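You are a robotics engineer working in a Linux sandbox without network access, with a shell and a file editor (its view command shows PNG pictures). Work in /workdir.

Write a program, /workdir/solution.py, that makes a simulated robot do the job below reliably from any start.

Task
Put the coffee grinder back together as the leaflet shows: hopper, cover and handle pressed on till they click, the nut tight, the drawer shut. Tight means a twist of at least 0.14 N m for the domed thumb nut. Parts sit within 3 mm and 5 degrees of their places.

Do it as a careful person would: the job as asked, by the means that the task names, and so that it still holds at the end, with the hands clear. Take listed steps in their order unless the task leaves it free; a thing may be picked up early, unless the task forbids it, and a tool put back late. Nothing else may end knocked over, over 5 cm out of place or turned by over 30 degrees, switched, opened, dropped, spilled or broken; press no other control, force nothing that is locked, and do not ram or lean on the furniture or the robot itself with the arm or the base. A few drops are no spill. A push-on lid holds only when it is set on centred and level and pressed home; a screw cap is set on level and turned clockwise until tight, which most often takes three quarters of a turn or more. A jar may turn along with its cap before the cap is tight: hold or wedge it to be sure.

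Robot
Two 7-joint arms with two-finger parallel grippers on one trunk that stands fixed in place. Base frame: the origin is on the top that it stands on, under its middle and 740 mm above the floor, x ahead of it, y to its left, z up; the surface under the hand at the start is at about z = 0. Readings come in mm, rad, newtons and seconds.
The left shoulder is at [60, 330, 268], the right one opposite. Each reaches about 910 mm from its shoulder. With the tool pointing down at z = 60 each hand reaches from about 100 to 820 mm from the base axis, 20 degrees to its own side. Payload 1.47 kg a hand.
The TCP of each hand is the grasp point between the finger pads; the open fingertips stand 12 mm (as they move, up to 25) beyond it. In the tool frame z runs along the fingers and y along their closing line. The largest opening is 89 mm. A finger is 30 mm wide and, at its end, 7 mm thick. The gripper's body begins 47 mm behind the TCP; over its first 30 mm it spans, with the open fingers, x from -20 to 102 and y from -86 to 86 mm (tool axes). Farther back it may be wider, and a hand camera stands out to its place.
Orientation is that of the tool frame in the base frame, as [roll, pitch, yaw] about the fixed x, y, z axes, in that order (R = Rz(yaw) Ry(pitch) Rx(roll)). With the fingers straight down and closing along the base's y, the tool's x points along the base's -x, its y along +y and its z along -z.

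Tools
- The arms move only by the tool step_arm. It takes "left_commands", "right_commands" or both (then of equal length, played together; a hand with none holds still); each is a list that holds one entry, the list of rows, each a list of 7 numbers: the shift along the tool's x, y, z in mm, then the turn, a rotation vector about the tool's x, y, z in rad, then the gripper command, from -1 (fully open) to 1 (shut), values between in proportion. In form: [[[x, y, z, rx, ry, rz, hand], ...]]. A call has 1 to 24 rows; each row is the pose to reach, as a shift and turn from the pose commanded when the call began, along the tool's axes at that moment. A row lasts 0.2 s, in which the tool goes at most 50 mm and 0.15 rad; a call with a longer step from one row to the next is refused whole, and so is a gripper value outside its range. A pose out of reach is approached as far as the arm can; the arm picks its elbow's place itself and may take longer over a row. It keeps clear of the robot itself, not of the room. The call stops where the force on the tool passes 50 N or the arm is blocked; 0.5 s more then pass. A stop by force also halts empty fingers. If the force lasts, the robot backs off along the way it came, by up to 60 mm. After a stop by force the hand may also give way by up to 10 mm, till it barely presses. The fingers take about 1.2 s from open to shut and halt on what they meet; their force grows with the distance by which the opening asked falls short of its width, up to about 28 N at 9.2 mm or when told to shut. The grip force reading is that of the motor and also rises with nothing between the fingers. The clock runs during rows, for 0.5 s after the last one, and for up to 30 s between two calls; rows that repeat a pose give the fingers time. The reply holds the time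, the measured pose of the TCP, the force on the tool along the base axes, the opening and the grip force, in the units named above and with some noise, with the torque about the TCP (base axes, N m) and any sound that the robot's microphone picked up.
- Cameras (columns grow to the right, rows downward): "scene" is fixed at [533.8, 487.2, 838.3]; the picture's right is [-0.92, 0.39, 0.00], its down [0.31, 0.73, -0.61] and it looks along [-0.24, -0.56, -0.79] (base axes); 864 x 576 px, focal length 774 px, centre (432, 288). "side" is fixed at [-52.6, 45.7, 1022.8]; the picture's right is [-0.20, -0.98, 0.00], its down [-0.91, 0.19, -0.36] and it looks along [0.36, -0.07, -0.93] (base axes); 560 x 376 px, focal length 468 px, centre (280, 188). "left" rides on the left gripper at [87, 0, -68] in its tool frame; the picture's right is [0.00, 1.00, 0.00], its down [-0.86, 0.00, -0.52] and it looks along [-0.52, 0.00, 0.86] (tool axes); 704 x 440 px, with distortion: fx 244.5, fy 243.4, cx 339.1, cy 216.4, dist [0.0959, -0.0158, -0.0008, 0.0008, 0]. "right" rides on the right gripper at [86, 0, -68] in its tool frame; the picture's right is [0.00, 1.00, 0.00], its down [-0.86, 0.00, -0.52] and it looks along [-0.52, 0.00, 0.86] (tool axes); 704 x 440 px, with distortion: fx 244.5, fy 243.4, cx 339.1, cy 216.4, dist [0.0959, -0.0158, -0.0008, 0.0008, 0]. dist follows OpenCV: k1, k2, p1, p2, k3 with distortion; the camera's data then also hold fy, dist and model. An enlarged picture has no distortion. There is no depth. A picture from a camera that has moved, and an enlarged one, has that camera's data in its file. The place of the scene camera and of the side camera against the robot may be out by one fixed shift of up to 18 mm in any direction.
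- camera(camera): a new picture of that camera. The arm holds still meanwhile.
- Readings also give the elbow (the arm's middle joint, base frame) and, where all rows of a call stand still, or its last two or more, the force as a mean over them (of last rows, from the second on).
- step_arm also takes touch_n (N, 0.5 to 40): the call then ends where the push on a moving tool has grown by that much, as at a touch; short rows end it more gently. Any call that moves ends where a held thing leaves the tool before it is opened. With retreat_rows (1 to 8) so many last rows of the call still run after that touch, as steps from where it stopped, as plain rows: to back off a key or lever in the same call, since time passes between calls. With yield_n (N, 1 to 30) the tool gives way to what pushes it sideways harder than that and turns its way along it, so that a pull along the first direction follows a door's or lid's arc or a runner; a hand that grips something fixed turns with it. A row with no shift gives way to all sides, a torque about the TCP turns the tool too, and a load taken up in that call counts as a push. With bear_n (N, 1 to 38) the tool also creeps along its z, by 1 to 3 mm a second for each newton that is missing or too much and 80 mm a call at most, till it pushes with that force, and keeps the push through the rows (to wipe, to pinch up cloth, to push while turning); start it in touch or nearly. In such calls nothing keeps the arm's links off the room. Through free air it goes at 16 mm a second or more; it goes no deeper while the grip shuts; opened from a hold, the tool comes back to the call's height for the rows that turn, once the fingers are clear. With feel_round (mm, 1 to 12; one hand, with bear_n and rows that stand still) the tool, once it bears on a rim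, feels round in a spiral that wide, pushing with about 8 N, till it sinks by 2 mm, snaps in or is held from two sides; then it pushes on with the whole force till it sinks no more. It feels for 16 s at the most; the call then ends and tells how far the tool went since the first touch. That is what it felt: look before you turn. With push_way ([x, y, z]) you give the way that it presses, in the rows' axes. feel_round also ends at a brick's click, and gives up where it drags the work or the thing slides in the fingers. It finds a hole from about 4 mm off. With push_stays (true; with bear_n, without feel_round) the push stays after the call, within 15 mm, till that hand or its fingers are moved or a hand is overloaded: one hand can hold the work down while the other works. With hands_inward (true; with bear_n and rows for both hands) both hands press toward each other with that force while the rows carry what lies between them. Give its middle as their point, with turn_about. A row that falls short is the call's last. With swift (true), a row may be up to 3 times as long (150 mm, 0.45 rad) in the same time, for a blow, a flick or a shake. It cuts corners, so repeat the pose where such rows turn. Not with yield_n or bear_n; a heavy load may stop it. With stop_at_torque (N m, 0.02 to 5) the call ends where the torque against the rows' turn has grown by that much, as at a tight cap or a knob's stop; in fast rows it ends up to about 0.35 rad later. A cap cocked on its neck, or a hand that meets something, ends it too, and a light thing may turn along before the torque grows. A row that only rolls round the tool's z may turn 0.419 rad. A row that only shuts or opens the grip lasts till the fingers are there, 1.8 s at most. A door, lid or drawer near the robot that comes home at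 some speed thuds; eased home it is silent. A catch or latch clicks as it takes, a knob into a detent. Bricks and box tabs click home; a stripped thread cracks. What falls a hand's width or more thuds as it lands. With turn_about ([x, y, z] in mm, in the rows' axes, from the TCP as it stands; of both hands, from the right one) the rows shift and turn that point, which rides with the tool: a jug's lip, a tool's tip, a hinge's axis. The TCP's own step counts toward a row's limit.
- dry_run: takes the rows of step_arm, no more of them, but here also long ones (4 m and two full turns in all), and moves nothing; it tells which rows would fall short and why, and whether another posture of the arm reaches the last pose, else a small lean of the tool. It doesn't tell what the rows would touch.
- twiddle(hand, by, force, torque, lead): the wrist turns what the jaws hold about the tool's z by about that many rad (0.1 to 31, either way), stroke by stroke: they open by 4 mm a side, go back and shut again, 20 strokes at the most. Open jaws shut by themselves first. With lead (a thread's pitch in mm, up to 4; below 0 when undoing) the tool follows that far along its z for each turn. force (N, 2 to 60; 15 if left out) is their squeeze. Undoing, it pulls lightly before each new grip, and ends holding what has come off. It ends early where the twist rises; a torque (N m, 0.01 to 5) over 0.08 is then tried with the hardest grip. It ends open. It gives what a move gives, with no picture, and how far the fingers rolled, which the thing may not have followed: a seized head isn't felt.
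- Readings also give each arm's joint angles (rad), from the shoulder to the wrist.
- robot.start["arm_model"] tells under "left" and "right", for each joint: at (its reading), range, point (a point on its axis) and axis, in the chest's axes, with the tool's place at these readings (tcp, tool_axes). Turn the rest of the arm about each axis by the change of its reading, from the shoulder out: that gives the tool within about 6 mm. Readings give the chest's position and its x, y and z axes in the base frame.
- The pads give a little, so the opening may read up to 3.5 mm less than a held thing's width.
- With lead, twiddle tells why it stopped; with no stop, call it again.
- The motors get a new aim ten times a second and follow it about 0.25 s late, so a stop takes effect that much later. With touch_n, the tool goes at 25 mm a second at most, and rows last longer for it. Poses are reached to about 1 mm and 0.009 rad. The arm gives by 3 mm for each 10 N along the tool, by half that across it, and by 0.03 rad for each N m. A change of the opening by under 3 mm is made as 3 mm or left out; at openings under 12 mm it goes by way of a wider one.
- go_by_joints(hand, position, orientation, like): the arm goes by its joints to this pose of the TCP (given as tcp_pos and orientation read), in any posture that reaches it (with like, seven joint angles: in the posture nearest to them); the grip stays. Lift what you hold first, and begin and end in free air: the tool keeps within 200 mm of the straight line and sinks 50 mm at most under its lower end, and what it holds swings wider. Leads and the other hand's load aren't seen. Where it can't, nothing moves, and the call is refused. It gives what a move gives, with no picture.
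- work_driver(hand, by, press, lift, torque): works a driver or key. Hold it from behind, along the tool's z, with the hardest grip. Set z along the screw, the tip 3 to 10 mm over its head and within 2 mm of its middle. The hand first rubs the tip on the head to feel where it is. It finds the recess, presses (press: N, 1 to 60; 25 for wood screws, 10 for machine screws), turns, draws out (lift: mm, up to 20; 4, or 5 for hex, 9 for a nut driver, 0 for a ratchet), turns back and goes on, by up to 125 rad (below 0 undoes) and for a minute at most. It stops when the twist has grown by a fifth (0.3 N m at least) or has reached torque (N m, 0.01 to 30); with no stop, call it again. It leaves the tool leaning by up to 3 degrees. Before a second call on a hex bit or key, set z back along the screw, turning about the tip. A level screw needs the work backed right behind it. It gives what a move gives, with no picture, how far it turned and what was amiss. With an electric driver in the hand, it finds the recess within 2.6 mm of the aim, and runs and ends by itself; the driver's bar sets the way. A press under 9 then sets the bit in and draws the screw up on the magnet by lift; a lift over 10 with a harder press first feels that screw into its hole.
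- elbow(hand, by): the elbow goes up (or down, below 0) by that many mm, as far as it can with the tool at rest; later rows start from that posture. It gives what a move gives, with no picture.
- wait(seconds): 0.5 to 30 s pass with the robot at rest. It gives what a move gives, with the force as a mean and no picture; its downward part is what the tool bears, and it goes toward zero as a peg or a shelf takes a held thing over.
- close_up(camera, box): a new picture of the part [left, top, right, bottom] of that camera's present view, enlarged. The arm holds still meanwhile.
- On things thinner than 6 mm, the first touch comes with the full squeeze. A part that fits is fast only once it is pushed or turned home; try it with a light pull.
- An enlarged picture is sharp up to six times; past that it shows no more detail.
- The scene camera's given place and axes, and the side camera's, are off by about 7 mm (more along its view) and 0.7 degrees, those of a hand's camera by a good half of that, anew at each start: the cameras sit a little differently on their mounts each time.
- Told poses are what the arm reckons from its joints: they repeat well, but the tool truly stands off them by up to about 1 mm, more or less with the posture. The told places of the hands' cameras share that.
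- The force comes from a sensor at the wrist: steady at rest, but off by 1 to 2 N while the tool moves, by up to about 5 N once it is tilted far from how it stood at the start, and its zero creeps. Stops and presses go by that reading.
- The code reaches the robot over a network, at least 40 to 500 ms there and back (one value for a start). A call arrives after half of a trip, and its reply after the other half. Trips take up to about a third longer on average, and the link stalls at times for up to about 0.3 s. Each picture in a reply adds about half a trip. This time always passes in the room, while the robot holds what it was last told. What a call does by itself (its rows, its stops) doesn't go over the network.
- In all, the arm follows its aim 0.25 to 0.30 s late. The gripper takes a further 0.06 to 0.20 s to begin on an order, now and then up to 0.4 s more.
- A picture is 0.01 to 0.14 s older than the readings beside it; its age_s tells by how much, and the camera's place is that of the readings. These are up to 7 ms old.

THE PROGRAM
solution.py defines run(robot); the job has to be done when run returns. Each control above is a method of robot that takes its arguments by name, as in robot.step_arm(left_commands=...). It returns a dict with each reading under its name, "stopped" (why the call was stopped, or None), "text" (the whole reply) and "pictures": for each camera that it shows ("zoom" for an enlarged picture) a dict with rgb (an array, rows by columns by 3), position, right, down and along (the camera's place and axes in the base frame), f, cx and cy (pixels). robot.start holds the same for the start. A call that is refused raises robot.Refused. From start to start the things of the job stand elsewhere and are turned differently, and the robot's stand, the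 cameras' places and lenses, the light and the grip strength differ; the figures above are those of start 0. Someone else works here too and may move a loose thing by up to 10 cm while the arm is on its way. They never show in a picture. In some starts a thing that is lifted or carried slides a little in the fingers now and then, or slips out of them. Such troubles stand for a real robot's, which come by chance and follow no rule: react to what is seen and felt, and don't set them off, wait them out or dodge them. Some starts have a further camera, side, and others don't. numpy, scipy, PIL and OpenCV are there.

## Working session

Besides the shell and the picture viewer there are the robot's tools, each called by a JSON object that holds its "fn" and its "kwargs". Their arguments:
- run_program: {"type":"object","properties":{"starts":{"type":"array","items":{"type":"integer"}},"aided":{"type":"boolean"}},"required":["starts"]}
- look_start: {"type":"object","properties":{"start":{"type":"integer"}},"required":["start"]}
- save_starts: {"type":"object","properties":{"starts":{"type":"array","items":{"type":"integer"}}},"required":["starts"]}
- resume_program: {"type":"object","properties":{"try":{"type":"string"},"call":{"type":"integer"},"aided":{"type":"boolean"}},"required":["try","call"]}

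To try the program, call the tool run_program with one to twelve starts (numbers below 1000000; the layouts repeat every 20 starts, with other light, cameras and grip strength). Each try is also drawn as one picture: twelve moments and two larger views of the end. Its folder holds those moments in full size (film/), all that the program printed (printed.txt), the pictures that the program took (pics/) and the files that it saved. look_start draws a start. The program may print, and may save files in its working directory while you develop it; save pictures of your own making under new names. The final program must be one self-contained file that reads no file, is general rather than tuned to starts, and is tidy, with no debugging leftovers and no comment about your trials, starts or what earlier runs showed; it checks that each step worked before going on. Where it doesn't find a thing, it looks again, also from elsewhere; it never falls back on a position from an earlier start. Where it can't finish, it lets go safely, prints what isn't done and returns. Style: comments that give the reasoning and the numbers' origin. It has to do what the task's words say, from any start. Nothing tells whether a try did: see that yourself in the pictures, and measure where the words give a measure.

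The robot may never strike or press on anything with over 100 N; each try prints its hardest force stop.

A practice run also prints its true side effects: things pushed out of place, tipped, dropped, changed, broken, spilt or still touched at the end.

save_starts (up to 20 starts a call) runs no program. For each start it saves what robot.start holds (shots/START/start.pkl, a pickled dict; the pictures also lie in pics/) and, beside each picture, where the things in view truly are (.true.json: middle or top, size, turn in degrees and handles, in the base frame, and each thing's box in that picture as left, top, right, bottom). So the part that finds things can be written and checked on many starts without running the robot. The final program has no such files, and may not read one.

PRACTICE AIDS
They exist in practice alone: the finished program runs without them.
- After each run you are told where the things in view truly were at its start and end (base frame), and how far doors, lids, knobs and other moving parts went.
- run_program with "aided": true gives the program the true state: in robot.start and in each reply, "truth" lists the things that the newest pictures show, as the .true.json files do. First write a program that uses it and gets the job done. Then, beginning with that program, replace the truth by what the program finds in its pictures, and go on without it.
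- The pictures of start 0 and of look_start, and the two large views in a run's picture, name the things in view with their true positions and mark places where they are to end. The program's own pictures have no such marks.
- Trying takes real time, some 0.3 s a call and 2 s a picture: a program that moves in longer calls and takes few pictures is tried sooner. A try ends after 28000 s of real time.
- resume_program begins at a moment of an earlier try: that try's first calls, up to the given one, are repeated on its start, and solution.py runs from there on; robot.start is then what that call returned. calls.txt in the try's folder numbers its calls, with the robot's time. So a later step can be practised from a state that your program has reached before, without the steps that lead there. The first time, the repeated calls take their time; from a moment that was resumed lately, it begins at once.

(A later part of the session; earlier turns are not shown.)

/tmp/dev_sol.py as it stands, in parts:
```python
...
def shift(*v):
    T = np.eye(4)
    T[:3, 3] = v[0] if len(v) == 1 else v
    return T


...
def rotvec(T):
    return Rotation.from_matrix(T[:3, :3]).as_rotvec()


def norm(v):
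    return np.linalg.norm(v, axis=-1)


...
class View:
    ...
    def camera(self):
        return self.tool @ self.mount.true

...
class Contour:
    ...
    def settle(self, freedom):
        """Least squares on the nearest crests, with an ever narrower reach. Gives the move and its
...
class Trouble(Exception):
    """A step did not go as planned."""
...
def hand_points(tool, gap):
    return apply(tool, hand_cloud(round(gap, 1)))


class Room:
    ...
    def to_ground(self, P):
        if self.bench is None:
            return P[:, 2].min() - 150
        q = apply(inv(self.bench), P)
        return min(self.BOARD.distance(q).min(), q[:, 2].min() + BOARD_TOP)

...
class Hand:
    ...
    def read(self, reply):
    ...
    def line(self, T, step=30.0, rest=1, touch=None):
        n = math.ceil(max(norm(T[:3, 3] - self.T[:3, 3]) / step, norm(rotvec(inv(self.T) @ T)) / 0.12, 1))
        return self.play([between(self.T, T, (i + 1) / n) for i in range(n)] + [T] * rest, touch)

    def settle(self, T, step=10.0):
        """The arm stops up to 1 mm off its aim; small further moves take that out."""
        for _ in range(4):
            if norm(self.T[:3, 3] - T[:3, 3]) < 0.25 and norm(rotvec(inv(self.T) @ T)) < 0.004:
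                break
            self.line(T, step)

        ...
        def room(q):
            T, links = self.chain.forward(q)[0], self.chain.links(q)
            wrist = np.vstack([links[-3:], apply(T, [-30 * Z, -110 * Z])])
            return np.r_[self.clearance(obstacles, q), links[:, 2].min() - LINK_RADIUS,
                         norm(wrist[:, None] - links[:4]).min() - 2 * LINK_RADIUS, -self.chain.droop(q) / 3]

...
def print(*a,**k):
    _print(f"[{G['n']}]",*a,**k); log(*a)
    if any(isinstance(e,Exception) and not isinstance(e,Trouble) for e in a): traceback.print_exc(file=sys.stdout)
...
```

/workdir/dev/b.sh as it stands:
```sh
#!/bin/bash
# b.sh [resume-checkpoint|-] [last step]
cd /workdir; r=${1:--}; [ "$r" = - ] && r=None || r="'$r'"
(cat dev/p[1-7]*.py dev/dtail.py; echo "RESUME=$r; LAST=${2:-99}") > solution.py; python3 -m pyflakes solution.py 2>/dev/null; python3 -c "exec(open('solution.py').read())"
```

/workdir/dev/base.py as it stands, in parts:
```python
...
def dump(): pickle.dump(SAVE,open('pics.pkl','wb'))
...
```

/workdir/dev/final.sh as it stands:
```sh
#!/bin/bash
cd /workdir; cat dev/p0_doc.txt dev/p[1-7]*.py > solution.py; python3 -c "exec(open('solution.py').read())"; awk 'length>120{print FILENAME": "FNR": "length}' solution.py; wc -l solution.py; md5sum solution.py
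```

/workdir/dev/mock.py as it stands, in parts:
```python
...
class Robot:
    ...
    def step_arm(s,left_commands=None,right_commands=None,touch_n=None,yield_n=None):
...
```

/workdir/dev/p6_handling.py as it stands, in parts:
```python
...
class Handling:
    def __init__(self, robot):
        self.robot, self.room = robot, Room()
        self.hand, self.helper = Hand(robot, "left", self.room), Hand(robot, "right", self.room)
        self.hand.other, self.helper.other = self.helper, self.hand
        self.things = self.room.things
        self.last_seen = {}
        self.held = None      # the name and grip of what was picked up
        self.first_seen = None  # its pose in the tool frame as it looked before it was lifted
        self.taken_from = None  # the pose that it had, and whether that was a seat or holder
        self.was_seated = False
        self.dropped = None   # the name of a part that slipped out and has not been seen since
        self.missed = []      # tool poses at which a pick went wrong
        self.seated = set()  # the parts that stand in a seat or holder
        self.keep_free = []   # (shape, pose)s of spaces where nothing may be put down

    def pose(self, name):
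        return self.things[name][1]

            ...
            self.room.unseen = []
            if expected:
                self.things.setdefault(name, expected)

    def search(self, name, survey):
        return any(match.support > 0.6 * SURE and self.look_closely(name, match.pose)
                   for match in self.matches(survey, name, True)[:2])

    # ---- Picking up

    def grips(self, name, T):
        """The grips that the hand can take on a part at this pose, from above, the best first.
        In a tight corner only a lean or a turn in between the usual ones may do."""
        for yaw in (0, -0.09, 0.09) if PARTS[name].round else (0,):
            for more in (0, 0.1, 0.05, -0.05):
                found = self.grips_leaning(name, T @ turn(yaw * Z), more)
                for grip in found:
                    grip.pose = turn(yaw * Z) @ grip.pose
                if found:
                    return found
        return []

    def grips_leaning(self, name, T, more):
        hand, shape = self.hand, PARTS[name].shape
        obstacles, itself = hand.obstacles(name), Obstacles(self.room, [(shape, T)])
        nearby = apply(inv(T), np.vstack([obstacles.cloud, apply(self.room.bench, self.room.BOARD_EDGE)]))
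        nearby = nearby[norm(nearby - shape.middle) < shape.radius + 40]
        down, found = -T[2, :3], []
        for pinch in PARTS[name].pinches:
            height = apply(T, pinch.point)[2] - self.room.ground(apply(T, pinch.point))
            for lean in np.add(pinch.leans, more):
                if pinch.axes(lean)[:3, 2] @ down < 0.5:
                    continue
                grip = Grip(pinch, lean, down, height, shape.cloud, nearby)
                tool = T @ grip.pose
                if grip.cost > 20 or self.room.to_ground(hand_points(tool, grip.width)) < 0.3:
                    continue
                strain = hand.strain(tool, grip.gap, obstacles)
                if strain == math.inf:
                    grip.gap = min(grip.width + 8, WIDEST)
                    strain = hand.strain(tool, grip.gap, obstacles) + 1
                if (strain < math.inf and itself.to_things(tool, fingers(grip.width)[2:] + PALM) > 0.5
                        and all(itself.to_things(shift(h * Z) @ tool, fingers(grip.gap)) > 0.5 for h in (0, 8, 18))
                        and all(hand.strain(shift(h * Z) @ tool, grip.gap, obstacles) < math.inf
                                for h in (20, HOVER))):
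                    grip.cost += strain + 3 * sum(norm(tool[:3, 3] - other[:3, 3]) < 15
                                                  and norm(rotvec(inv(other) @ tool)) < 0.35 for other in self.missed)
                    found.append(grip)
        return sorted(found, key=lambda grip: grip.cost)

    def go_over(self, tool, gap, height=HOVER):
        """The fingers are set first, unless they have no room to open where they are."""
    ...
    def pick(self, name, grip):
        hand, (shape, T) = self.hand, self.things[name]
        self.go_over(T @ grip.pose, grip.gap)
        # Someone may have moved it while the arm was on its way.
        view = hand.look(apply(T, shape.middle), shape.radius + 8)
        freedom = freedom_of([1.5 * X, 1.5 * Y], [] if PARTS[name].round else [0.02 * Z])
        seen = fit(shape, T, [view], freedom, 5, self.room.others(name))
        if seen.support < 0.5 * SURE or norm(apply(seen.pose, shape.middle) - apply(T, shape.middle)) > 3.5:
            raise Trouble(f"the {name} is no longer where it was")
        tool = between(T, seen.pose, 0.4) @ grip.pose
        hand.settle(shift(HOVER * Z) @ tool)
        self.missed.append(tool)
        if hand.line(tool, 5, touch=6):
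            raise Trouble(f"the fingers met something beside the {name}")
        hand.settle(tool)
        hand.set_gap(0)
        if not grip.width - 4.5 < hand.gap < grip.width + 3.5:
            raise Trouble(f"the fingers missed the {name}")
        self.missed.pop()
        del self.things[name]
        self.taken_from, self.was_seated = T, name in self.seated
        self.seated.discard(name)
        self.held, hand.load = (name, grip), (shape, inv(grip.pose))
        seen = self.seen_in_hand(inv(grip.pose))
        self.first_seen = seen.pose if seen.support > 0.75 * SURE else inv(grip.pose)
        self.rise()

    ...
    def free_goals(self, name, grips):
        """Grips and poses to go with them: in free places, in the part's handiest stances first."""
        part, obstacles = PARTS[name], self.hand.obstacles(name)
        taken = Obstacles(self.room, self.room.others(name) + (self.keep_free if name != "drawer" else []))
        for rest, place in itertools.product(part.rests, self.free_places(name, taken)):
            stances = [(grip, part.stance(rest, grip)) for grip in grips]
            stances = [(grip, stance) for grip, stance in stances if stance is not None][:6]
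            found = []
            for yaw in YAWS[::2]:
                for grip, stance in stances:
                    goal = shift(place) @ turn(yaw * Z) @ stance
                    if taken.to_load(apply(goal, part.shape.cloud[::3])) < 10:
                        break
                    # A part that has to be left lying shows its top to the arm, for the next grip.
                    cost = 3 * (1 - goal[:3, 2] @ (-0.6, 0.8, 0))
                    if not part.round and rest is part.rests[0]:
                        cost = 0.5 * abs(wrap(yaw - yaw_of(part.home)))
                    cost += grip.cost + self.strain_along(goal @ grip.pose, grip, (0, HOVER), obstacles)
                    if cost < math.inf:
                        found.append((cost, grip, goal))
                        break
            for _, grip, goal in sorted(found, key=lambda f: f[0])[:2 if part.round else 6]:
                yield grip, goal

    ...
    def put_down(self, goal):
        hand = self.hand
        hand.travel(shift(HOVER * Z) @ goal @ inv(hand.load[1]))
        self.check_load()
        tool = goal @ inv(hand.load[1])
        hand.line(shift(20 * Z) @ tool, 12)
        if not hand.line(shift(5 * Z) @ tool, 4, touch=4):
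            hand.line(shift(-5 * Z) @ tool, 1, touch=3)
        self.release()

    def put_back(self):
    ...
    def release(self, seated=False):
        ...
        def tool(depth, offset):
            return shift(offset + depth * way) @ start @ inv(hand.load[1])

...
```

```bash
cd /workdir; cat > solution.py <<'E'
def run(robot):
    r=robot.dry_run(left_commands=[[[0,0,5*i,0,0,0,-1] for i in range(1,9)]]); print(r['text'][:1500])
    r=robot.step_arm(left_commands=[[[0,0,5*i,0,0,0,-0.9] for i in range(0,9)]],touch_n=6); print({k:v for k,v in r.items() if k not in('pictures','truth','text')}); print(r['text'][:400])
    robot.camera(camera='scene')
E
```

```text
(no output)
```

{"fn": "resume_program", "kwargs": {"try": "068_start122", "call": 157}}

```text
start 122: the program ran to its end; ended at 287 s after 3 calls; force stops 0; side effects: none; picture: runs/070_start122/film.png
truly, at the start (base frame, mm): grounds drawer middle [233.0, -240.0, 29.0], turned -43.0 degrees; burr ring middle [261.0, -55.0, 26.0], turned -142.0 degrees; burr spindle middle [475.0, -180.0, 86.0], turned -90.0 degrees; knurled collar middle [475.0, -250.0, 20.0], turned -90.0 degrees; fibre washer middle [415.0, -250.0, 20.0], turned -90.0 degrees; grinder crank middle [435.0, -307.0, 9.0], turned -5.0 degrees; bean hopper middle [522.0, 196.0, 27.0], turned 158.0 degrees; hopper cover middle [343.0, 115.0, 29.0], turned -90.0 degrees; domed thumb nut middle [420.0, -180.0, 20.0], turned -90.0 degrees; crank handle middle [262.0, 36.0, 27.0], turned 101.0 degrees; grinder housing middle [420.0, -55.0, 58.0], turned -90.0 degrees; blue hand towel middle [208.0, -487.0, 585.0], its own corners [[335.0, -486.0, 433.0], [98.0, -484.0, 444.0], [73.0, -489.0, 456.0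], [343.0, -496.0, 461.0]], 6% lying open; coffee grinder work board middle [365.0, -55.0, 21.0], turned -90.0 degrees; coffee grinder leaflet middle [633.0, -193.0, 133.0], turned -90.0 degrees
truly, at the end (base frame, mm): grounds drawer middle [226.0, -241.0, 29.0], turned -45.0 degrees; burr ring middle [181.0, 85.0, 16.0], turned -143.0 degrees; burr spindle middle [475.0, -180.0, 86.0], turned -90.0 degrees; knurled collar middle [475.0, -250.0, 20.0], turned -90.0 degrees; fibre washer middle [415.0, -250.0, 20.0], turned -90.0 degrees; grinder crank middle [435.0, -307.0, 9.0], turned -5.0 degrees; bean hopper middle [522.0, 196.0, 27.0], turned 158.0 degrees; hopper cover middle [343.0, 115.0, 29.0], turned -90.0 degrees; domed thumb nut middle [420.0, -180.0, 20.0], turned -90.0 degrees; crank handle middle [262.0, 36.0, 27.0], turned 101.0 degrees; coffee grinder work board middle [365.0, -55.0, 21.0], turned -90.0 degrees; grinder housing middle [420.0, -55.0, 58.0], turned -90.0 degrees; blue hand towel middle [208.0, -487.0, 585.0], its own corners [[335.0, -486.0, 433.0], [98.0, -479.0, 444.0], [73.0, -489.0, 456.0], [343.0, -496.0, 461.0]], 6% lying open; coffee grinder leaflet middle [633.0, -193.0, 133.0], turned -90.0 degrees
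left hand would fall short: row 2, 3, 4, 5, 6, 7, 8 (row 2: the arm would meet the robot's body; short by 6.0 mm and 0.0 rad; no clear posture reaches the last pose from here; it does with the tool turned by [-0.262, 0.0, 0.0] rad about the base axes)
{'stopped': None, 'time': 287.1, 'left_tcp_pos': [216.1, -249.8, 80.9], 'left_orientation': [-3.138, 0.002, -2.353], 'left_ft_force': [0.2, -0.2, -0.2], 'left_torque': [0.03, 0.01, -0.01], 'left_finger_gap': 85.1, 'left_grip_force': 0.1, 'left_joint angles': [1.148, 0.607, 0.195, 1.644, -0.145, 0.902, -0.955], 'left_elbow': [137.0, 135.0, 479.0], 'left hand out of reach, approached as far as the arm can': "row 3 (row 3: the arm would meet the robot's body; short by 6.0 mm and 0.0 rad)", 'right_tcp_pos': [499.2, -278.9, 689.2], 'right_orientation': [3.14, -1.099, -0.004], 'right_ft_force': [0.3, 0.5, 0.3], 'right_torque': [-0.04, 0.05, -0.07], 'right_finger_gap': 88.8, 'right_grip_force': 0.0, 'right_joint angles': [-0.093, -0.557, 0.154, 1.772, -0.002, 0.824, 0.093], 'right_elbow': [-48.9, -312.1, 544.0], "left joints allow a turn about the tool's z of": [0.0, -4.538], 'chest position': [-0.0, 0.0, 268.0], 'chest axes': [[1.0, 0.0, 0.0], [0.0, 1.0, 0.0], [0.0, 0.0, 1.0]], 'head pan, tilt': [-0.133, 1.016]}
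time: 287.1
left_tcp_pos: [216.1, -249.8, 80.9]
left_orientation: [-3.138, 0.002, -2.353]
left_ft_force: [0.2, -0.2, -0.2]
left_torque: [0.03, 0.01, -0.01]
left_finger_gap: 85.1
left_grip_force: 0.1
left_joint angles: [1.148, 0.607, 0.195, 1.644, -0.145, 0.902, -0.955]
left_elbow: [137.0, 135.0, 479.0]
left hand out of reach, approached as far as the arm can: row 3 (row 3: the arm would meet the r
```

```bash
cd /workdir; python3 - <<'E'
def sub(path,old,new):
    s=open(path).read(); assert s.count(old)==1,(path,old,s.count(old)); open(path,'w').write(s.replace(old,new))
p='dev/p6_handling.py'
sub(p,"""        self.missed = []      # tool poses at which a pick went wrong
""","""        self.missed = []      # tool poses at which picking up or setting down went wrong
""")
sub(p,"""    # ---- Picking up

""","""    # ---- Picking up

    def misses(self, tool):
        \"\"\"How often the hand has failed at about this pose. After two misses it is not tried again.\"\"\"
        return sum(norm(tool[:3, 3] - other[:3, 3]) < 15 and norm(rotvec(inv(other) @ tool)) < 0.35
                   for other in self.missed)

    def check_arrival(self, tool, within):
        \"\"\"The robot keeps its arm well clear of its own body, and falls short there without a stop.
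        As it would do so again, that counts as two misses.\"\"\"
        if norm(self.hand.T[:3, 3] - tool[:3, 3]) > within:
            self.missed += [tool, tool]
            raise Trouble("the arm fell short")

""")
sub(p,"""                if grip.cost > 20 or self.room.to_ground(hand_points(tool, grip.width)) < 0.3:
""","""                if grip.cost > 20 or self.misses(tool) > 1 or self.room.to_ground(hand_points(tool, grip.width)) < 0.3:
""")
sub(p,"""                    grip.cost += strain + 3 * sum(norm(tool[:3, 3] - other[:3, 3]) < 15
                                                  and norm(rotvec(inv(other) @ tool)) < 0.35 for other in self.missed)
""","""                    grip.cost += strain + 3 * self.misses(tool)
""")
sub(p,"""        self.go_over(T @ grip.pose, grip.gap)
""","""        self.missed.append(T @ grip.pose)  # till the fingers have it
        self.go_over(T @ grip.pose, grip.gap)
""")
sub(p,"""        self.missed.append(tool)
        if hand.line(tool, 5, touch=6):
            raise Trouble(f"the fingers met something beside the {name}")
        hand.settle(tool)
""","""        if hand.line(tool, 5, touch=6):
            raise Trouble(f"the fingers met something beside the {name}")
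        hand.settle(tool)
        self.check_arrival(tool, 3)
""")
sub(p,"""                    if cost < math.inf:
                        found.append((cost, grip, goal))
""","""                    if cost < math.inf and self.misses(goal @ grip.pose) < 2:
                        found.append((cost, grip, goal))
""")
sub(p,"""        if not hand.line(shift(5 * Z) @ tool, 4, touch=4):
            hand.line(shift(-5 * Z) @ tool, 1, touch=3)
        self.release()
""","""        if not (hand.line(shift(5 * Z) @ tool, 4, touch=4) or hand.line(shift(-5 * Z) @ tool, 1, touch=3)):
            self.check_arrival(tool, 8)
        self.release()
""")
import pickle,numpy as np
d=pickle.load(open('runs/068_start122/ck_0.pkl','rb'))
T=np.eye(4); T[:3,3]=181.5,86.4,0; d['things']['ring']=('ring',T); d['extra']['last_seen']['ring']=T[:2,3]; d['call']=136; d['asked']=(14,d['asked'][1])
import os; os.makedirs('runs/068_start122/x',exist_ok=True); pickle.dump(d,open('runs/068_start122/x/ck_0.pkl','wb'))
E
sed -n 128,138p runs/068_start122/calls.txt; dev/b.sh 068_start122/x/ck_0.pkl 3
```

```text
128 241.9 s step_arm
129 243.0 s step_arm
130 243.1 s close_up
131 244.8 s step_arm
132 246.5 s step_arm
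133 247.6 s step_arm
134 249.4 s step_arm
135 251.1 s step_arm
136 251.2 s camera
137 253.1 s go_by_joints
138 253.3 s close_up
```

{"fn": "resume_program", "kwargs": {"try": "068_start122", "call": 136, "aided": true}}

```text
start 122: the program ran to its end; ended at 656 s after 223 calls; force stops 0; side effects: none; picture: runs/071_start122/film.png
truly, at the start (base frame, mm): grounds drawer middle [233.0, -240.0, 29.0], turned -43.0 degrees; burr ring middle [261.0, -55.0, 26.0], turned -142.0 degrees; burr spindle middle [475.0, -180.0, 86.0], turned -90.0 degrees; knurled collar middle [475.0, -250.0, 20.0], turned -90.0 degrees; fibre washer middle [415.0, -250.0, 20.0], turned -90.0 degrees; grinder crank middle [435.0, -307.0, 9.0], turned -5.0 degrees; bean hopper middle [522.0, 196.0, 27.0], turned 158.0 degrees; hopper cover middle [343.0, 115.0, 29.0], turned -90.0 degrees; domed thumb nut middle [420.0, -180.0, 20.0], turned -90.0 degrees; crank handle middle [262.0, 36.0, 27.0], turned 101.0 degrees; grinder housing middle [420.0, -55.0, 58.0], turned -90.0 degrees; blue hand towel middle [208.0, -487.0, 585.0], its own corners [[335.0, -486.0, 433.0], [98.0, -484.0, 444.0], [73.0, -489.0, 456.0], [343.0, -496.0, 461.0]], 6% lying open; coffee grinder work board middle [365.0, -55.0, 21.0], turned -90.0 degrees; coffee grinder leaflet middle [633.0, -193.0, 133.0], turned -90.0 degrees
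truly, at the end (base frame, mm): grounds drawer middle [404.0, -55.0, 39.0], turned -90.0 degrees; burr ring middle [422.0, -55.0, 99.0], turned -128.0 degrees; burr spindle middle [422.0, -55.0, 139.0], turned -91.0 degrees; knurled collar middle [475.0, -250.0, 20.0], turned -90.0 degrees; fibre washer middle [415.0, -250.0, 20.0], turned -90.0 degrees; grinder crank middle [435.0, -307.0, 9.0], turned -5.0 degrees; bean hopper middle [522.0, 196.0, 27.0], turned 158.0 degrees; hopper cover middle [343.0, 115.0, 29.0], turned -90.0 degrees; domed thumb nut middle [420.0, -180.0, 20.0], turned -90.0 degrees; crank handle middle [262.0, 36.0, 27.0], turned 101.0 degrees; grinder housing middle [421.0, -55.0, 58.0], turned -90.0 degrees; coffee grinder work board middle [365.0, -55.0, 21.0], turned -90.0 degrees; coffee grinder leaflet middle [633.0, -193.0, 133.0], turned -90.0 degrees; blue hand towel middle [208.0, -487.0, 585.0], its own corners [[335.0, -486.0, 433.0], [98.0, -479.0, 444.0], [73.0, -489.0, 456.0], [343.0, -496.0, 461.0]], 6% lying open
[158] Trying again: the arm fell short
FINISHED
```

```bash
cd /workdir; python3 - <<'E'
def sub(path,old,new):
    s=open(path).read(); assert s.count(old)==1,(path,old,s.count(old)); open(path,'w').write(s.replace(old,new))
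p='dev/p6_handling.py'
sub(p,"""        self.taken_from = None  # the pose that it had, and whether that was a seat or holder
        self.was_seated = False
""","""        self.taken_from, self.was_seated = None, False  # the pose that it had, and whether in a seat or holder
""")
sub(p,"""        the part came from. It may have slid down unseen, so the way allows for that and the hand feels for it.\"\"\"""",
"""        the part came from. It may have slid down unseen, so it is carried higher and lowered till it rests.\"\"\"""")
E
dev/final.sh; python3 dev/lint.py; cp solution.py dev/final_v3.py; diff dev/final_v2.py solution.py
```

```text
2365 solution.py
c86259c6903d2f2f3b41072077ace327  solution.py
unused def run
undefined set()
1343a1344
> LONGEST_SLIDE = 25  # so much of the spindle's shank can pass between the pads
1355c1356
<         self.taken_from = None
---
>         self.taken_from, self.was_seated = None, False  # the pose that it had, and whether in a seat or holder
1357c1358
<         self.missed = []      # tool poses at which a pick went wrong
---
>         self.missed = []      # tool poses at which picking up or setting down went wrong
1508a1510,1521
>     def misses(self, tool):
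>         """How often the hand has failed at about this pose. After two misses it is not tried again."""
>         return sum(norm(tool[:3, 3] - other[:3, 3]) < 15 and norm(rotvec(inv(other) @ tool)) < 0.35
>                    for other in self.missed)
> 
>     def check_arrival(self, tool, within):
>         """The robot keeps its arm well clear of its own body, and falls short there without a stop.
>         As it would do so again, that counts as two misses."""
>         if norm(self.hand.T[:3, 3] - tool[:3, 3]) > within:
>             self.missed += [tool, tool]
>             raise Trouble("the arm fell short")
> 
1534c1547
<                 if grip.cost > 20 or self.room.to_ground(hand_points(tool, grip.width)) < 0.3:
---
>                 if grip.cost > 20 or self.misses(tool) > 1 or self.room.to_ground(hand_points(tool, grip.width)) < 0.3:
1544,1545c1557
<                     grip.cost += strain + 3 * sum(norm(tool[:3, 3] - other[:3, 3]) < 15
<                                                   and norm(rotvec(inv(other) @ tool)) < 0.35 for other in self.missed)
---
>                     grip.cost += strain + 3 * self.misses(tool)
1559a1572
>         self.missed.append(T @ grip.pose)  # till the fingers have it
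1569d1581
<         self.missed.append(tool)
1572a1585
>         self.check_arrival(tool, 3)
1577a1591
>         self.taken_from, self.was_seated = T, name in self.seated
1579c1593
<         self.held, self.taken_from, hand.load = (name, grip), T, (shape, inv(grip.pose))
---
>         self.held, hand.load = (name, grip), (shape, inv(grip.pose))
1679c1693
<                     if cost < math.inf:
---
>                     if cost < math.inf and self.misses(goal @ grip.pose) < 2:
1719,1720c1733,1734
<         if not hand.line(shift(5 * Z) @ tool, 4, touch=4):
<             hand.line(shift(-5 * Z) @ tool, 1, touch=3)
---
>         if not (hand.line(shift(5 * Z) @ tool, 4, touch=4) or hand.line(shift(-5 * Z) @ tool, 1, touch=3)):
>             self.check_arrival(tool, 8)
1722a1737,1747
>     def put_back(self):
>         """A grip that suits no free place, such as an upright one on the spindle, still suits the place that
>         the part came from. It may have slid down unseen, so it is carried higher and lowered till it rests."""
>         hand, (name, grip), place = self.hand, self.held, self.taken_from
>         above, lowest = shift(HOVER * Z) @ place, shift(-LONGEST_SLIDE * Z) @ place
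>         hand.load = PARTS[name].shape, inv(place @ grip.pose) @ lowest
>         hand.travel(above @ inv(hand.load[1]))
>         self.feed(above, lowest, hand.resting_force(), 1.2, seat=LONGEST_SLIDE + 3, touch=4)
>         hand.load = PARTS[name].shape, inv(hand.T) @ place
>         self.release(self.was_seated)
> 
1780c1805,1808
<             self.put_down(self.free_goal(self.held[0], [self.held[1]])[1])
---
>             try:
>                 self.put_down(self.free_goal(self.held[0], [self.held[1]])[1])
>             except NoRoom:
>                 self.put_back()
2292,2293c2320,2321
<         """Tries a step till it works. A step begins by looking, so it goes on from how things are.
<         After a knock all loose parts are looked for anew; the third knock ends the job."""
---
>         """Tries a step till it works. A step begins with an empty hand and by looking, so it goes on from
>         how things are. After a knock all loose parts are looked for anew; the third knock ends the job."""
2295c2323
<         for _ in range(6):
---
>         for _ in range(8):
2296a2325,2326
>                 if self.held:
>                     self.recover()
```

{"fn": "run_program", "kwargs": {"starts": [125,126,128,129,130,131,132,133,134,135,136,137]}}

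```text
start 125: the program ran to its end; ended at 2835 s after 1498 calls; force stops 0; side effects: none; picture: runs/072_start125/film.png
truly, at the start (base frame, mm): grounds drawer middle [229.0, -83.0, 29.0], turned 94.0 degrees; burr ring middle [307.0, 210.0, 16.0], turned -54.0 degrees; burr spindle middle [475.0, -180.0, 86.0], turned -90.0 degrees; knurled collar middle [475.0, -250.0, 20.0], turned -90.0 degrees; fibre washer middle [415.0, -250.0, 20.0], turned -90.0 degrees; grinder crank middle [373.0, -245.0, 30.0], turned 43.0 degrees; bean hopper middle [486.0, 88.0, 32.0], turned 23.0 degrees; hopper cover middle [280.0, 81.0, 29.0], turned -180.0 degrees; domed thumb nut middle [429.0, -333.0, 10.0], turned -153.0 degrees; crank handle middle [424.0, 217.0, 17.0], turned 49.0 degrees; grinder housing middle [420.0, -55.0, 58.0], turned -90.0 degrees; coffee grinder work board middle [365.0, -55.0, 21.0], turned -90.0 degrees; coffee grinder leaflet middle [635.0, -218.0, 133.0], turned -91.0 degrees
truly, at the end (base frame, mm): grounds drawer middle [403.0, -55.0, 39.0], turned -90.0 degrees; burr ring middle [420.0, -56.0, 99.0], turned -69.0 degrees; burr spindle middle [419.0, -55.0, 139.0], turned -90.0 degrees; knurled collar middle [419.0, -55.0, 182.0], turned -58.0 degrees; fibre washer middle [389.0, -254.0, 17.0], turned 178.0 degrees; grinder crank middle [373.0, -245.0, 30.0], turned 43.0 degrees; bean hopper middle [420.0, -55.0, 127.0], turned -25.0 degrees; hopper cover middle [420.0, -55.0, 160.0], turned -150.0 degrees; domed thumb nut middle [429.0, -333.0, 10.0], turned -153.0 degrees; crank handle middle [424.0, 217.0, 17.0], turned 49.0 degrees; little blue t-shirt middle [486.0, 433.0, 35.0], its own corners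 (two of the hem, then the upper outer ends) [[411.0, 435.0, 2.0], [477.0, 440.0, 1.0], [539.0, 342.0, 1.0], [428.0, 515.0, 1.0]], the middle of its top edge [575.0, 410.0, 2.0], 21% lying open
Done: finding the grinder
Done: drawer
Done: burr ring
Done: spindle
Done: hopper
Done: cover
Done: collar
Trying again: the fingers missed the washer
Trying again: the washer can't be found
Trying again: the washer can't be found
Trying again: the washer can't be found
Trying again: the washer can't be found
Trying again: the washer can't be found
Trying again: the washer can't be found
Trying again: the washer can't be found
Not done: washer, crank, nut, handle, last check

start 126: the simulator could not run this start; take another

start 128: the program ran to its end; ended at 1933 s after 902 calls; force stops 0; side effects: none; picture: runs/072_start128/film.png
truly, at the start (base frame, mm): grounds drawer middle [209.0, -241.0, 28.0], turned 88.0 degrees; burr ring middle [296.0, 13.0, 26.0], turned 159.0 degrees; burr spindle middle [475.0, -180.0, 86.0], turned -90.0 degrees; knurled collar middle [475.0, -250.0, 20.0], turned -90.0 degrees; fibre washer middle [415.0, -250.0, 20.0], turned -90.0 degrees; grinder crank middle [385.0, -347.0, 12.0], turned -109.0 degrees; bean hopper middle [510.0, 114.0, 32.0], turned 116.0 degrees; hopper cover middle [301.0, 238.0, 19.0], turned -165.0 degrees; domed thumb nut middle [401.0, -164.0, 20.0], turned 89.0 degrees; crank handle middle [241.0, -103.0, 27.0], turned 163.0 degrees; blue hand towel middle [208.0, -487.0, 585.0], its own corners [[335.0, -486.0, 433.0], [98.0, -479.0, 444.0], [73.0, -489.0, 456.0], [343.0, -495.0, 461.0]], 6% lying open; grinder housing middle [420.0, -55.0, 58.0], turned -90.0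 degrees; coffee grinder work board middle [365.0, -55.0, 21.0], turned -90.0 degrees; coffee grinder leaflet middle [632.0, -204.0, 133.0], turned -89.0 degrees
truly, at the end (base frame, mm): grounds drawer middle [404.0, -56.0, 39.0], turned -90.0 degrees; burr ring middle [421.0, -56.0, 99.0], turned -67.0 degrees; burr spindle middle [421.0, -56.0, 139.0], turned -105.0 degrees; knurled collar middle [421.0, -56.0, 182.0], turned -46.0 degrees; fibre washer middle [421.0, -56.0, 189.0], turned -91.0 degrees; grinder crank middle [421.0, -94.0, 202.0], turned -90.0 degrees; bean hopper middle [421.0, -56.0, 127.0], turned -19.0 degrees; hopper cover middle [421.0, -56.0, 160.0], turned 136.0 degrees; domed thumb nut middle [421.0, -57.0, 214.0], turned 7.0 degrees; crank handle middle [420.0, -133.0, 215.0], turned 163.0 degrees; blue hand towel middle [208.0, -487.0, 585.0], its own corners [[335.0, -486.0, 433.0], [98.0, -479.0, 444.0], [73.0, -489.0, 456.0], [343.0, -495.0, 461.0]], 6% lying open; grinder housing middle [421.0, -56.0, 58.0], turned -90.0 degrees; coffee grinder work board middle [365.0, -55.0, 21.0], turned -90.0 degrees
Done: finding the grinder
Done: drawer
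Done: burr ring
Done: spindle
Done: hopper
Done: cover
Done: collar
Done: washer
Done: crank
Done: nut
Done: handle
Done: last check

start 129: the simulator could not run this start; take another

start 130: the simulator could not run this start; take another

start 131: the program ran to its end; ended at 1962 s after 883 calls; force stops 0; side effects: none; picture: runs/072_start131/film.png
truly, at the start (base frame, mm): grounds drawer middle [273.0, -180.0, 29.0], turned 37.0 degrees; burr ring middle [186.0, 39.0, 23.0], turned 60.0 degrees; burr spindle middle [475.0, -180.0, 86.0], turned -90.0 degrees; knurled collar middle [475.0, -250.0, 20.0], turned -90.0 degrees; fibre washer middle [415.0, -250.0, 20.0], turned -90.0 degrees; grinder crank middle [373.0, -210.0, 30.0], turned -90.0 degrees; bean hopper middle [274.0, 237.0, 22.0], turned 10.0 degrees; hopper cover middle [507.0, 147.0, 27.0], turned -55.0 degrees; domed thumb nut middle [478.0, -339.0, 10.0], turned 135.0 degrees; crank handle middle [483.0, 38.0, 27.0], turned 86.0 degrees; grinder housing middle [420.0, -55.0, 58.0], turned -90.0 degrees; coffee grinder work board middle [365.0, -55.0, 21.0], turned -90.0 degrees; coffee grinder leaflet middle [630.0, -220.0, 133.0], turned -90.0 degrees
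truly, at the end (base frame, mm): grounds drawer middle [403.0, -57.0, 39.0], turned -90.0 degrees; burr ring middle [420.0, -56.0, 99.0], turned 27.0 degrees; burr spindle middle [420.0, -56.0, 139.0], turned -105.0 degrees; knurled collar middle [420.0, -56.0, 182.0], turned -59.0 degrees; fibre washer middle [420.0, -56.0, 189.0], turned -133.0 degrees; grinder crank middle [421.0, -94.0, 202.0], turned -90.0 degrees; bean hopper middle [420.0, -56.0, 127.0], turned -32.0 degrees; hopper cover middle [420.0, -56.0, 160.0], turned -150.0 degrees; domed thumb nut middle [421.0, -57.0, 214.0], turned -89.0 degrees; crank handle middle [421.0, -133.0, 215.0], turned -61.0 degrees; grinder housing middle [420.0, -56.0, 58.0], turned -90.0 degrees; coffee grinder work board middle [365.0, -55.0, 21.0], turned -90.0 degrees
Done: finding the grinder
Done: drawer
Done: burr ring
Done: spindle
Done: hopper
Done: cover
Done: collar
Done: washer
Done: crank
Done: nut
Done: handle
Done: last check

start 132: the program ran to its end; ended at 1826 s after 842 calls; force stops 0; side effects: none; picture: runs/072_start132/film.png
truly, at the start (base frame, mm): grounds drawer middle [183.0, -63.0, 29.0], turned 160.0 degrees; burr ring middle [186.0, 92.0, 26.0], turned 40.0 degrees; burr spindle middle [425.0, -180.0, 86.0], turned -90.0 degrees; knurled collar middle [425.0, -250.0, 20.0], turned -90.0 degrees; fibre washer middle [365.0, -250.0, 20.0], turned -90.0 degrees; grinder crank middle [325.0, -284.0, 22.0], turned -30.0 degrees; bean hopper middle [407.0, 204.0, 27.0], turned -105.0 degrees; hopper cover middle [293.0, 115.0, 29.0], turned -90.0 degrees; domed thumb nut middle [363.0, -160.0, 20.0], turned -25.0 degrees; crank handle middle [211.0, 178.0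, 27.0], turned 82.0 degrees; grinder housing middle [370.0, -55.0, 58.0], turned -90.0 degrees; coffee grinder leaflet middle [580.0, -220.0, 133.0], turned -90.0 degrees; coffee grinder work board middle [315.0, -55.0, 21.0], turned -90.0 degrees
truly, at the end (base frame, mm): grounds drawer middle [354.0, -57.0, 39.0], turned -90.0 degrees; burr ring middle [371.0, -56.0, 99.0], turned 38.0 degrees; burr spindle middle [371.0, -56.0, 139.0], turned -104.0 degrees; knurled collar middle [371.0, -57.0, 182.0], turned -46.0 degrees; fibre washer middle [371.0, -57.0, 189.0], turned -130.0 degrees; grinder crank middle [371.0, -94.0, 202.0], turned -89.0 degrees; bean hopper middle [371.0, -56.0, 127.0], turned -89.0 degrees; hopper cover middle [371.0, -56.0, 160.0], turned -90.0 degrees; domed thumb nut middle [371.0, -57.0, 214.0], turned -162.0 degrees; crank handle middle [371.0, -133.0, 215.0], turned 114.0 degrees; grinder housing middle [371.0, -56.0, 58.0], turned -90.0 degrees; coffee grinder work board middle [315.0, -55.0, 21.0], turned -90.0 degrees
Done: finding the grinder
Done: drawer
Done: burr ring
Done: spindle
Done: hopper
Done: cover
Done: collar
Done: washer
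Done: crank
Done: nut
Done: handle
Done: last check

start 133: the program ran to its end; ended at 2055 s after 930 calls; force stops 0; side effects: none; picture: runs/072_start133/film.png
truly, at the start (base frame, mm): grounds drawer middle [200.0, -278.0, 29.0], turned -34.0 degrees; burr ring middle [249.0, 189.0, 16.0], turned 4.0 degrees; burr spindle middle [425.0, -230.0, 86.0], turned -90.0 degrees; knurled collar middle [425.0, -300.0, 20.0], turned -90.0 degrees; fibre washer middle [365.0, -300.0, 20.0], turned -90.0 degrees; grinder crank middle [323.0, -260.0, 30.0], turned -90.0 degrees; bean hopper middle [413.0, 118.0, 32.0], turned 113.0 degrees; hopper cover middle [181.0, -48.0, 29.0], turned -116.0 degrees; domed thumb nut middle [370.0, -230.0, 20.0], turned -90.0 degrees; crank handle middle [186.0, 160.0, 17.0], turned -74.0 degrees; grinder housing middle [370.0, -105.0, 58.0], turned -90.0 degrees; blue hand towel middle [158.0, -537.0, 585.0], its own corners [[285.0, -536.0, 433.0], [48.0, -529.0, 444.0], [25.0, -531.0, 456.0], [293.0, -546.0, 461.0]], 6% lying open; coffee grinder work board middle [315.0, -105.0, 21.0], turned -90.0 degrees; coffee grinder leaflet middle [584.0, -269.0, 133.0], turned -92.0 degrees
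truly, at the end (base frame, mm): grounds drawer middle [354.0, -105.0, 39.0], turned -90.0 degrees; burr ring middle [372.0, -105.0, 99.0], turned 4.0 degrees; burr spindle middle [371.0, -105.0, 139.0], turned -106.0 degrees; knurled collar middle [371.0, -105.0, 182.0], turned -75.0 degrees; fibre washer middle [372.0, -105.0, 189.0], turned -15.0 degrees; grinder crank middle [371.0, -142.0, 202.0], turned -91.0 degrees; bean hopper middle [371.0, -105.0, 127.0], turned 53.0 degrees; hopper cover middle [371.0, -105.0, 160.0], turned -116.0 degrees; domed thumb nut middle [372.0, -106.0, 214.0], turned 46.0 degrees; crank handle middle [371.0, -182.0, 215.0], turned 0.0 degrees; grinder housing middle [371.0, -105.0, 58.0], turned -90.0 degrees; coffee grinder work board middle [315.0, -105.0, 21.0], turned -90.0 degrees; blue hand towel middle [158.0, -537.0, 585.0], its own corners [[285.0, -536.0, 433.0], [49.0, -530.0, 444.0], [22.0, -547.0, 455.0], [293.0, -546.0, 461.0]], 7% lying open
Done: finding the grinder
Done: drawer
Done: burr ring
Done: spindle
Done: hopper
Done: cover
Done: collar
Done: washer
Done: crank
Done: nut
Done: handle
Done: last check

start 134: the simulator could not run this start; take another

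start 135: the simulator could not run this start; take another

start 136: the simulator could not run this start; take another

start 137: the program ran to its end; ended at 2019 s after 987 calls; force stops 0; side effects: none; picture: runs/072_start137/film.png
truly, at the start (base frame, mm): grounds drawer middle [252.0, -94.0, 29.0], turned 165.0 degrees; burr ring middle [372.0, 226.0, 16.0], turned 150.0 degrees; burr spindle middle [475.0, -180.0, 86.0], turned -90.0 degrees; knurled collar middle [475.0, -250.0, 20.0], turned -90.0 degrees; fibre washer middle [415.0, -250.0, 20.0], turned -90.0 degrees; grinder crank middle [393.0, -271.0, 22.0], turned -180.0 degrees; bean hopper middle [519.0, 176.0, 27.0], turned -17.0 degrees; hopper cover middle [367.0, 72.0, 29.0], turned 94.0 degrees; domed thumb nut middle [487.0, -314.0, 10.0], turned 94.0 degrees; crank handle middle [282.0, 234.0, 17.0], turned -90.0 degrees; blue hand towel middle [208.0, -487.0, 585.0], its own corners [[335.0, -486.0, 433.0], [98.0, -479.0, 444.0], [73.0, -490.0, 456.0], [343.0, -497.0, 461.0]], 6% lying open; grinder housing middle [420.0, -55.0, 58.0], turned -90.0 degrees; coffee grinder leaflet middle [637.0, -176.0, 133.0], turned -89.0 degrees; coffee grinder work board middle [365.0, -55.0, 21.0], turned -90.0 degrees
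truly, at the end (base frame, mm): grounds drawer middle [404.0, -55.0, 39.0], turned -90.0 degrees; burr ring middle [422.0, -55.0, 99.0], turned 2.0 degrees; burr spindle middle [422.0, -55.0, 139.0], turned -105.0 degrees; knurled collar middle [421.0, -55.0, 182.0], turned -121.0 degrees; fibre washer middle [422.0, -56.0, 189.0], turned -50.0 degrees; grinder crank middle [422.0, -93.0, 202.0], turned -90.0 degrees; bean hopper middle [421.0, -55.0, 127.0], turned -17.0 degrees; hopper cover middle [421.0, -55.0, 160.0], turned -28.0 degrees; domed thumb nut middle [422.0, -56.0, 214.0], turned -105.0 degrees; crank handle middle [421.0, -132.0, 215.0], turned -90.0 degrees; blue hand towel middle [208.0, -487.0, 585.0], its own corners [[335.0, -486.0, 433.0], [98.0, -479.0, 444.0], [73.0, -490.0, 456.0], [343.0, -497.0, 461.0]], 6% lying open; grinder housing middle [421.0, -55.0, 58.0], turned -90.0 degrees; coffee grinder work board middle [365.0, -55.0, 21.0], turned -90.0 degrees
Done: finding the grinder
Done: drawer
Done: burr ring
Trying again: the nut is no longer where it was
Done: spindle
Done: hopper
Done: cover
Done: collar
Done: washer
Done: crank
Done: nut
Done: handle
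Done: last check
```

```bash
cd /workdir; md5sum solution.py dev/final_v3.py; awk '{printf "%s ",($1%25==0? "["$1"]":"") substr($4,1,1)}' runs/072_start125/calls.txt | sed 's/ //g' | fold -w 200 | sed -n '3,5p'; ls runs/072_start125/film; df -h /workdir /tmp | cat; free -g
```

```text
c86259c6903d2f2f3b41072077ace327  solution.py
c86259c6903d2f2f3b41072077ace327  dev/final_v3.py
gcggcssgggs[350]sssswswsssssssgggcgcgcggc[375]gcgcgcggcgggcgcgcgcssggcs[400]sssssssssscsgggcwssssssss[425]sssgcgcgcggcgggcgggcggcgc[450]gcssgssssswswssssssssssss[475]ssssgcgcgcggcgcgcggcgggcg[500]ggcg
gcgcgcssggcssssssssss[525]scsggcwssssssssssgcgcgcgg[550]cgcgcggcgggcgggcgcgcgcssg[575]gcssssssssssssssssgcgcgcg[600]gcggcgcgcgcgggcgcgcggcggg[625]cgcggcgcgcgggcggcgcgcgcgc[650]gcgcgcgcgcgcggcgcgcgcggg
c[675]ggcgcggcggggcgcgcggcgggcg[700]gcggcgcggcgcgcgcgcssgggcg[725]cgcggcgcgcggcggcgggcgcgcg[750]gcgggcgcggcgcgcgggcggcgcg[775]cgcgcgcgcgcgcgcgcggcgcgcg[800]cgggcgggcgcggcggggcgcgcgg[825]cgggcggcggcgcg
00_0s.png
01_55s.png
02_135s.png
03_263s.png
04_412s.png
05_625s.png
06_959s.png
07_1190s.png
08_1467s.png
09_1812s.png
10_2346s.png
11_2835s.png
Filesystem      Size  Used Avail Use% Mounted on
/dev/vda        252G   11G   71G  13% /
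/dev/vda        252G   11G   71G  13% /
               total        used        free      shared  buff/cache   available
Mem:               3           0           3           0           0           3
Swap:              0           0           0
```

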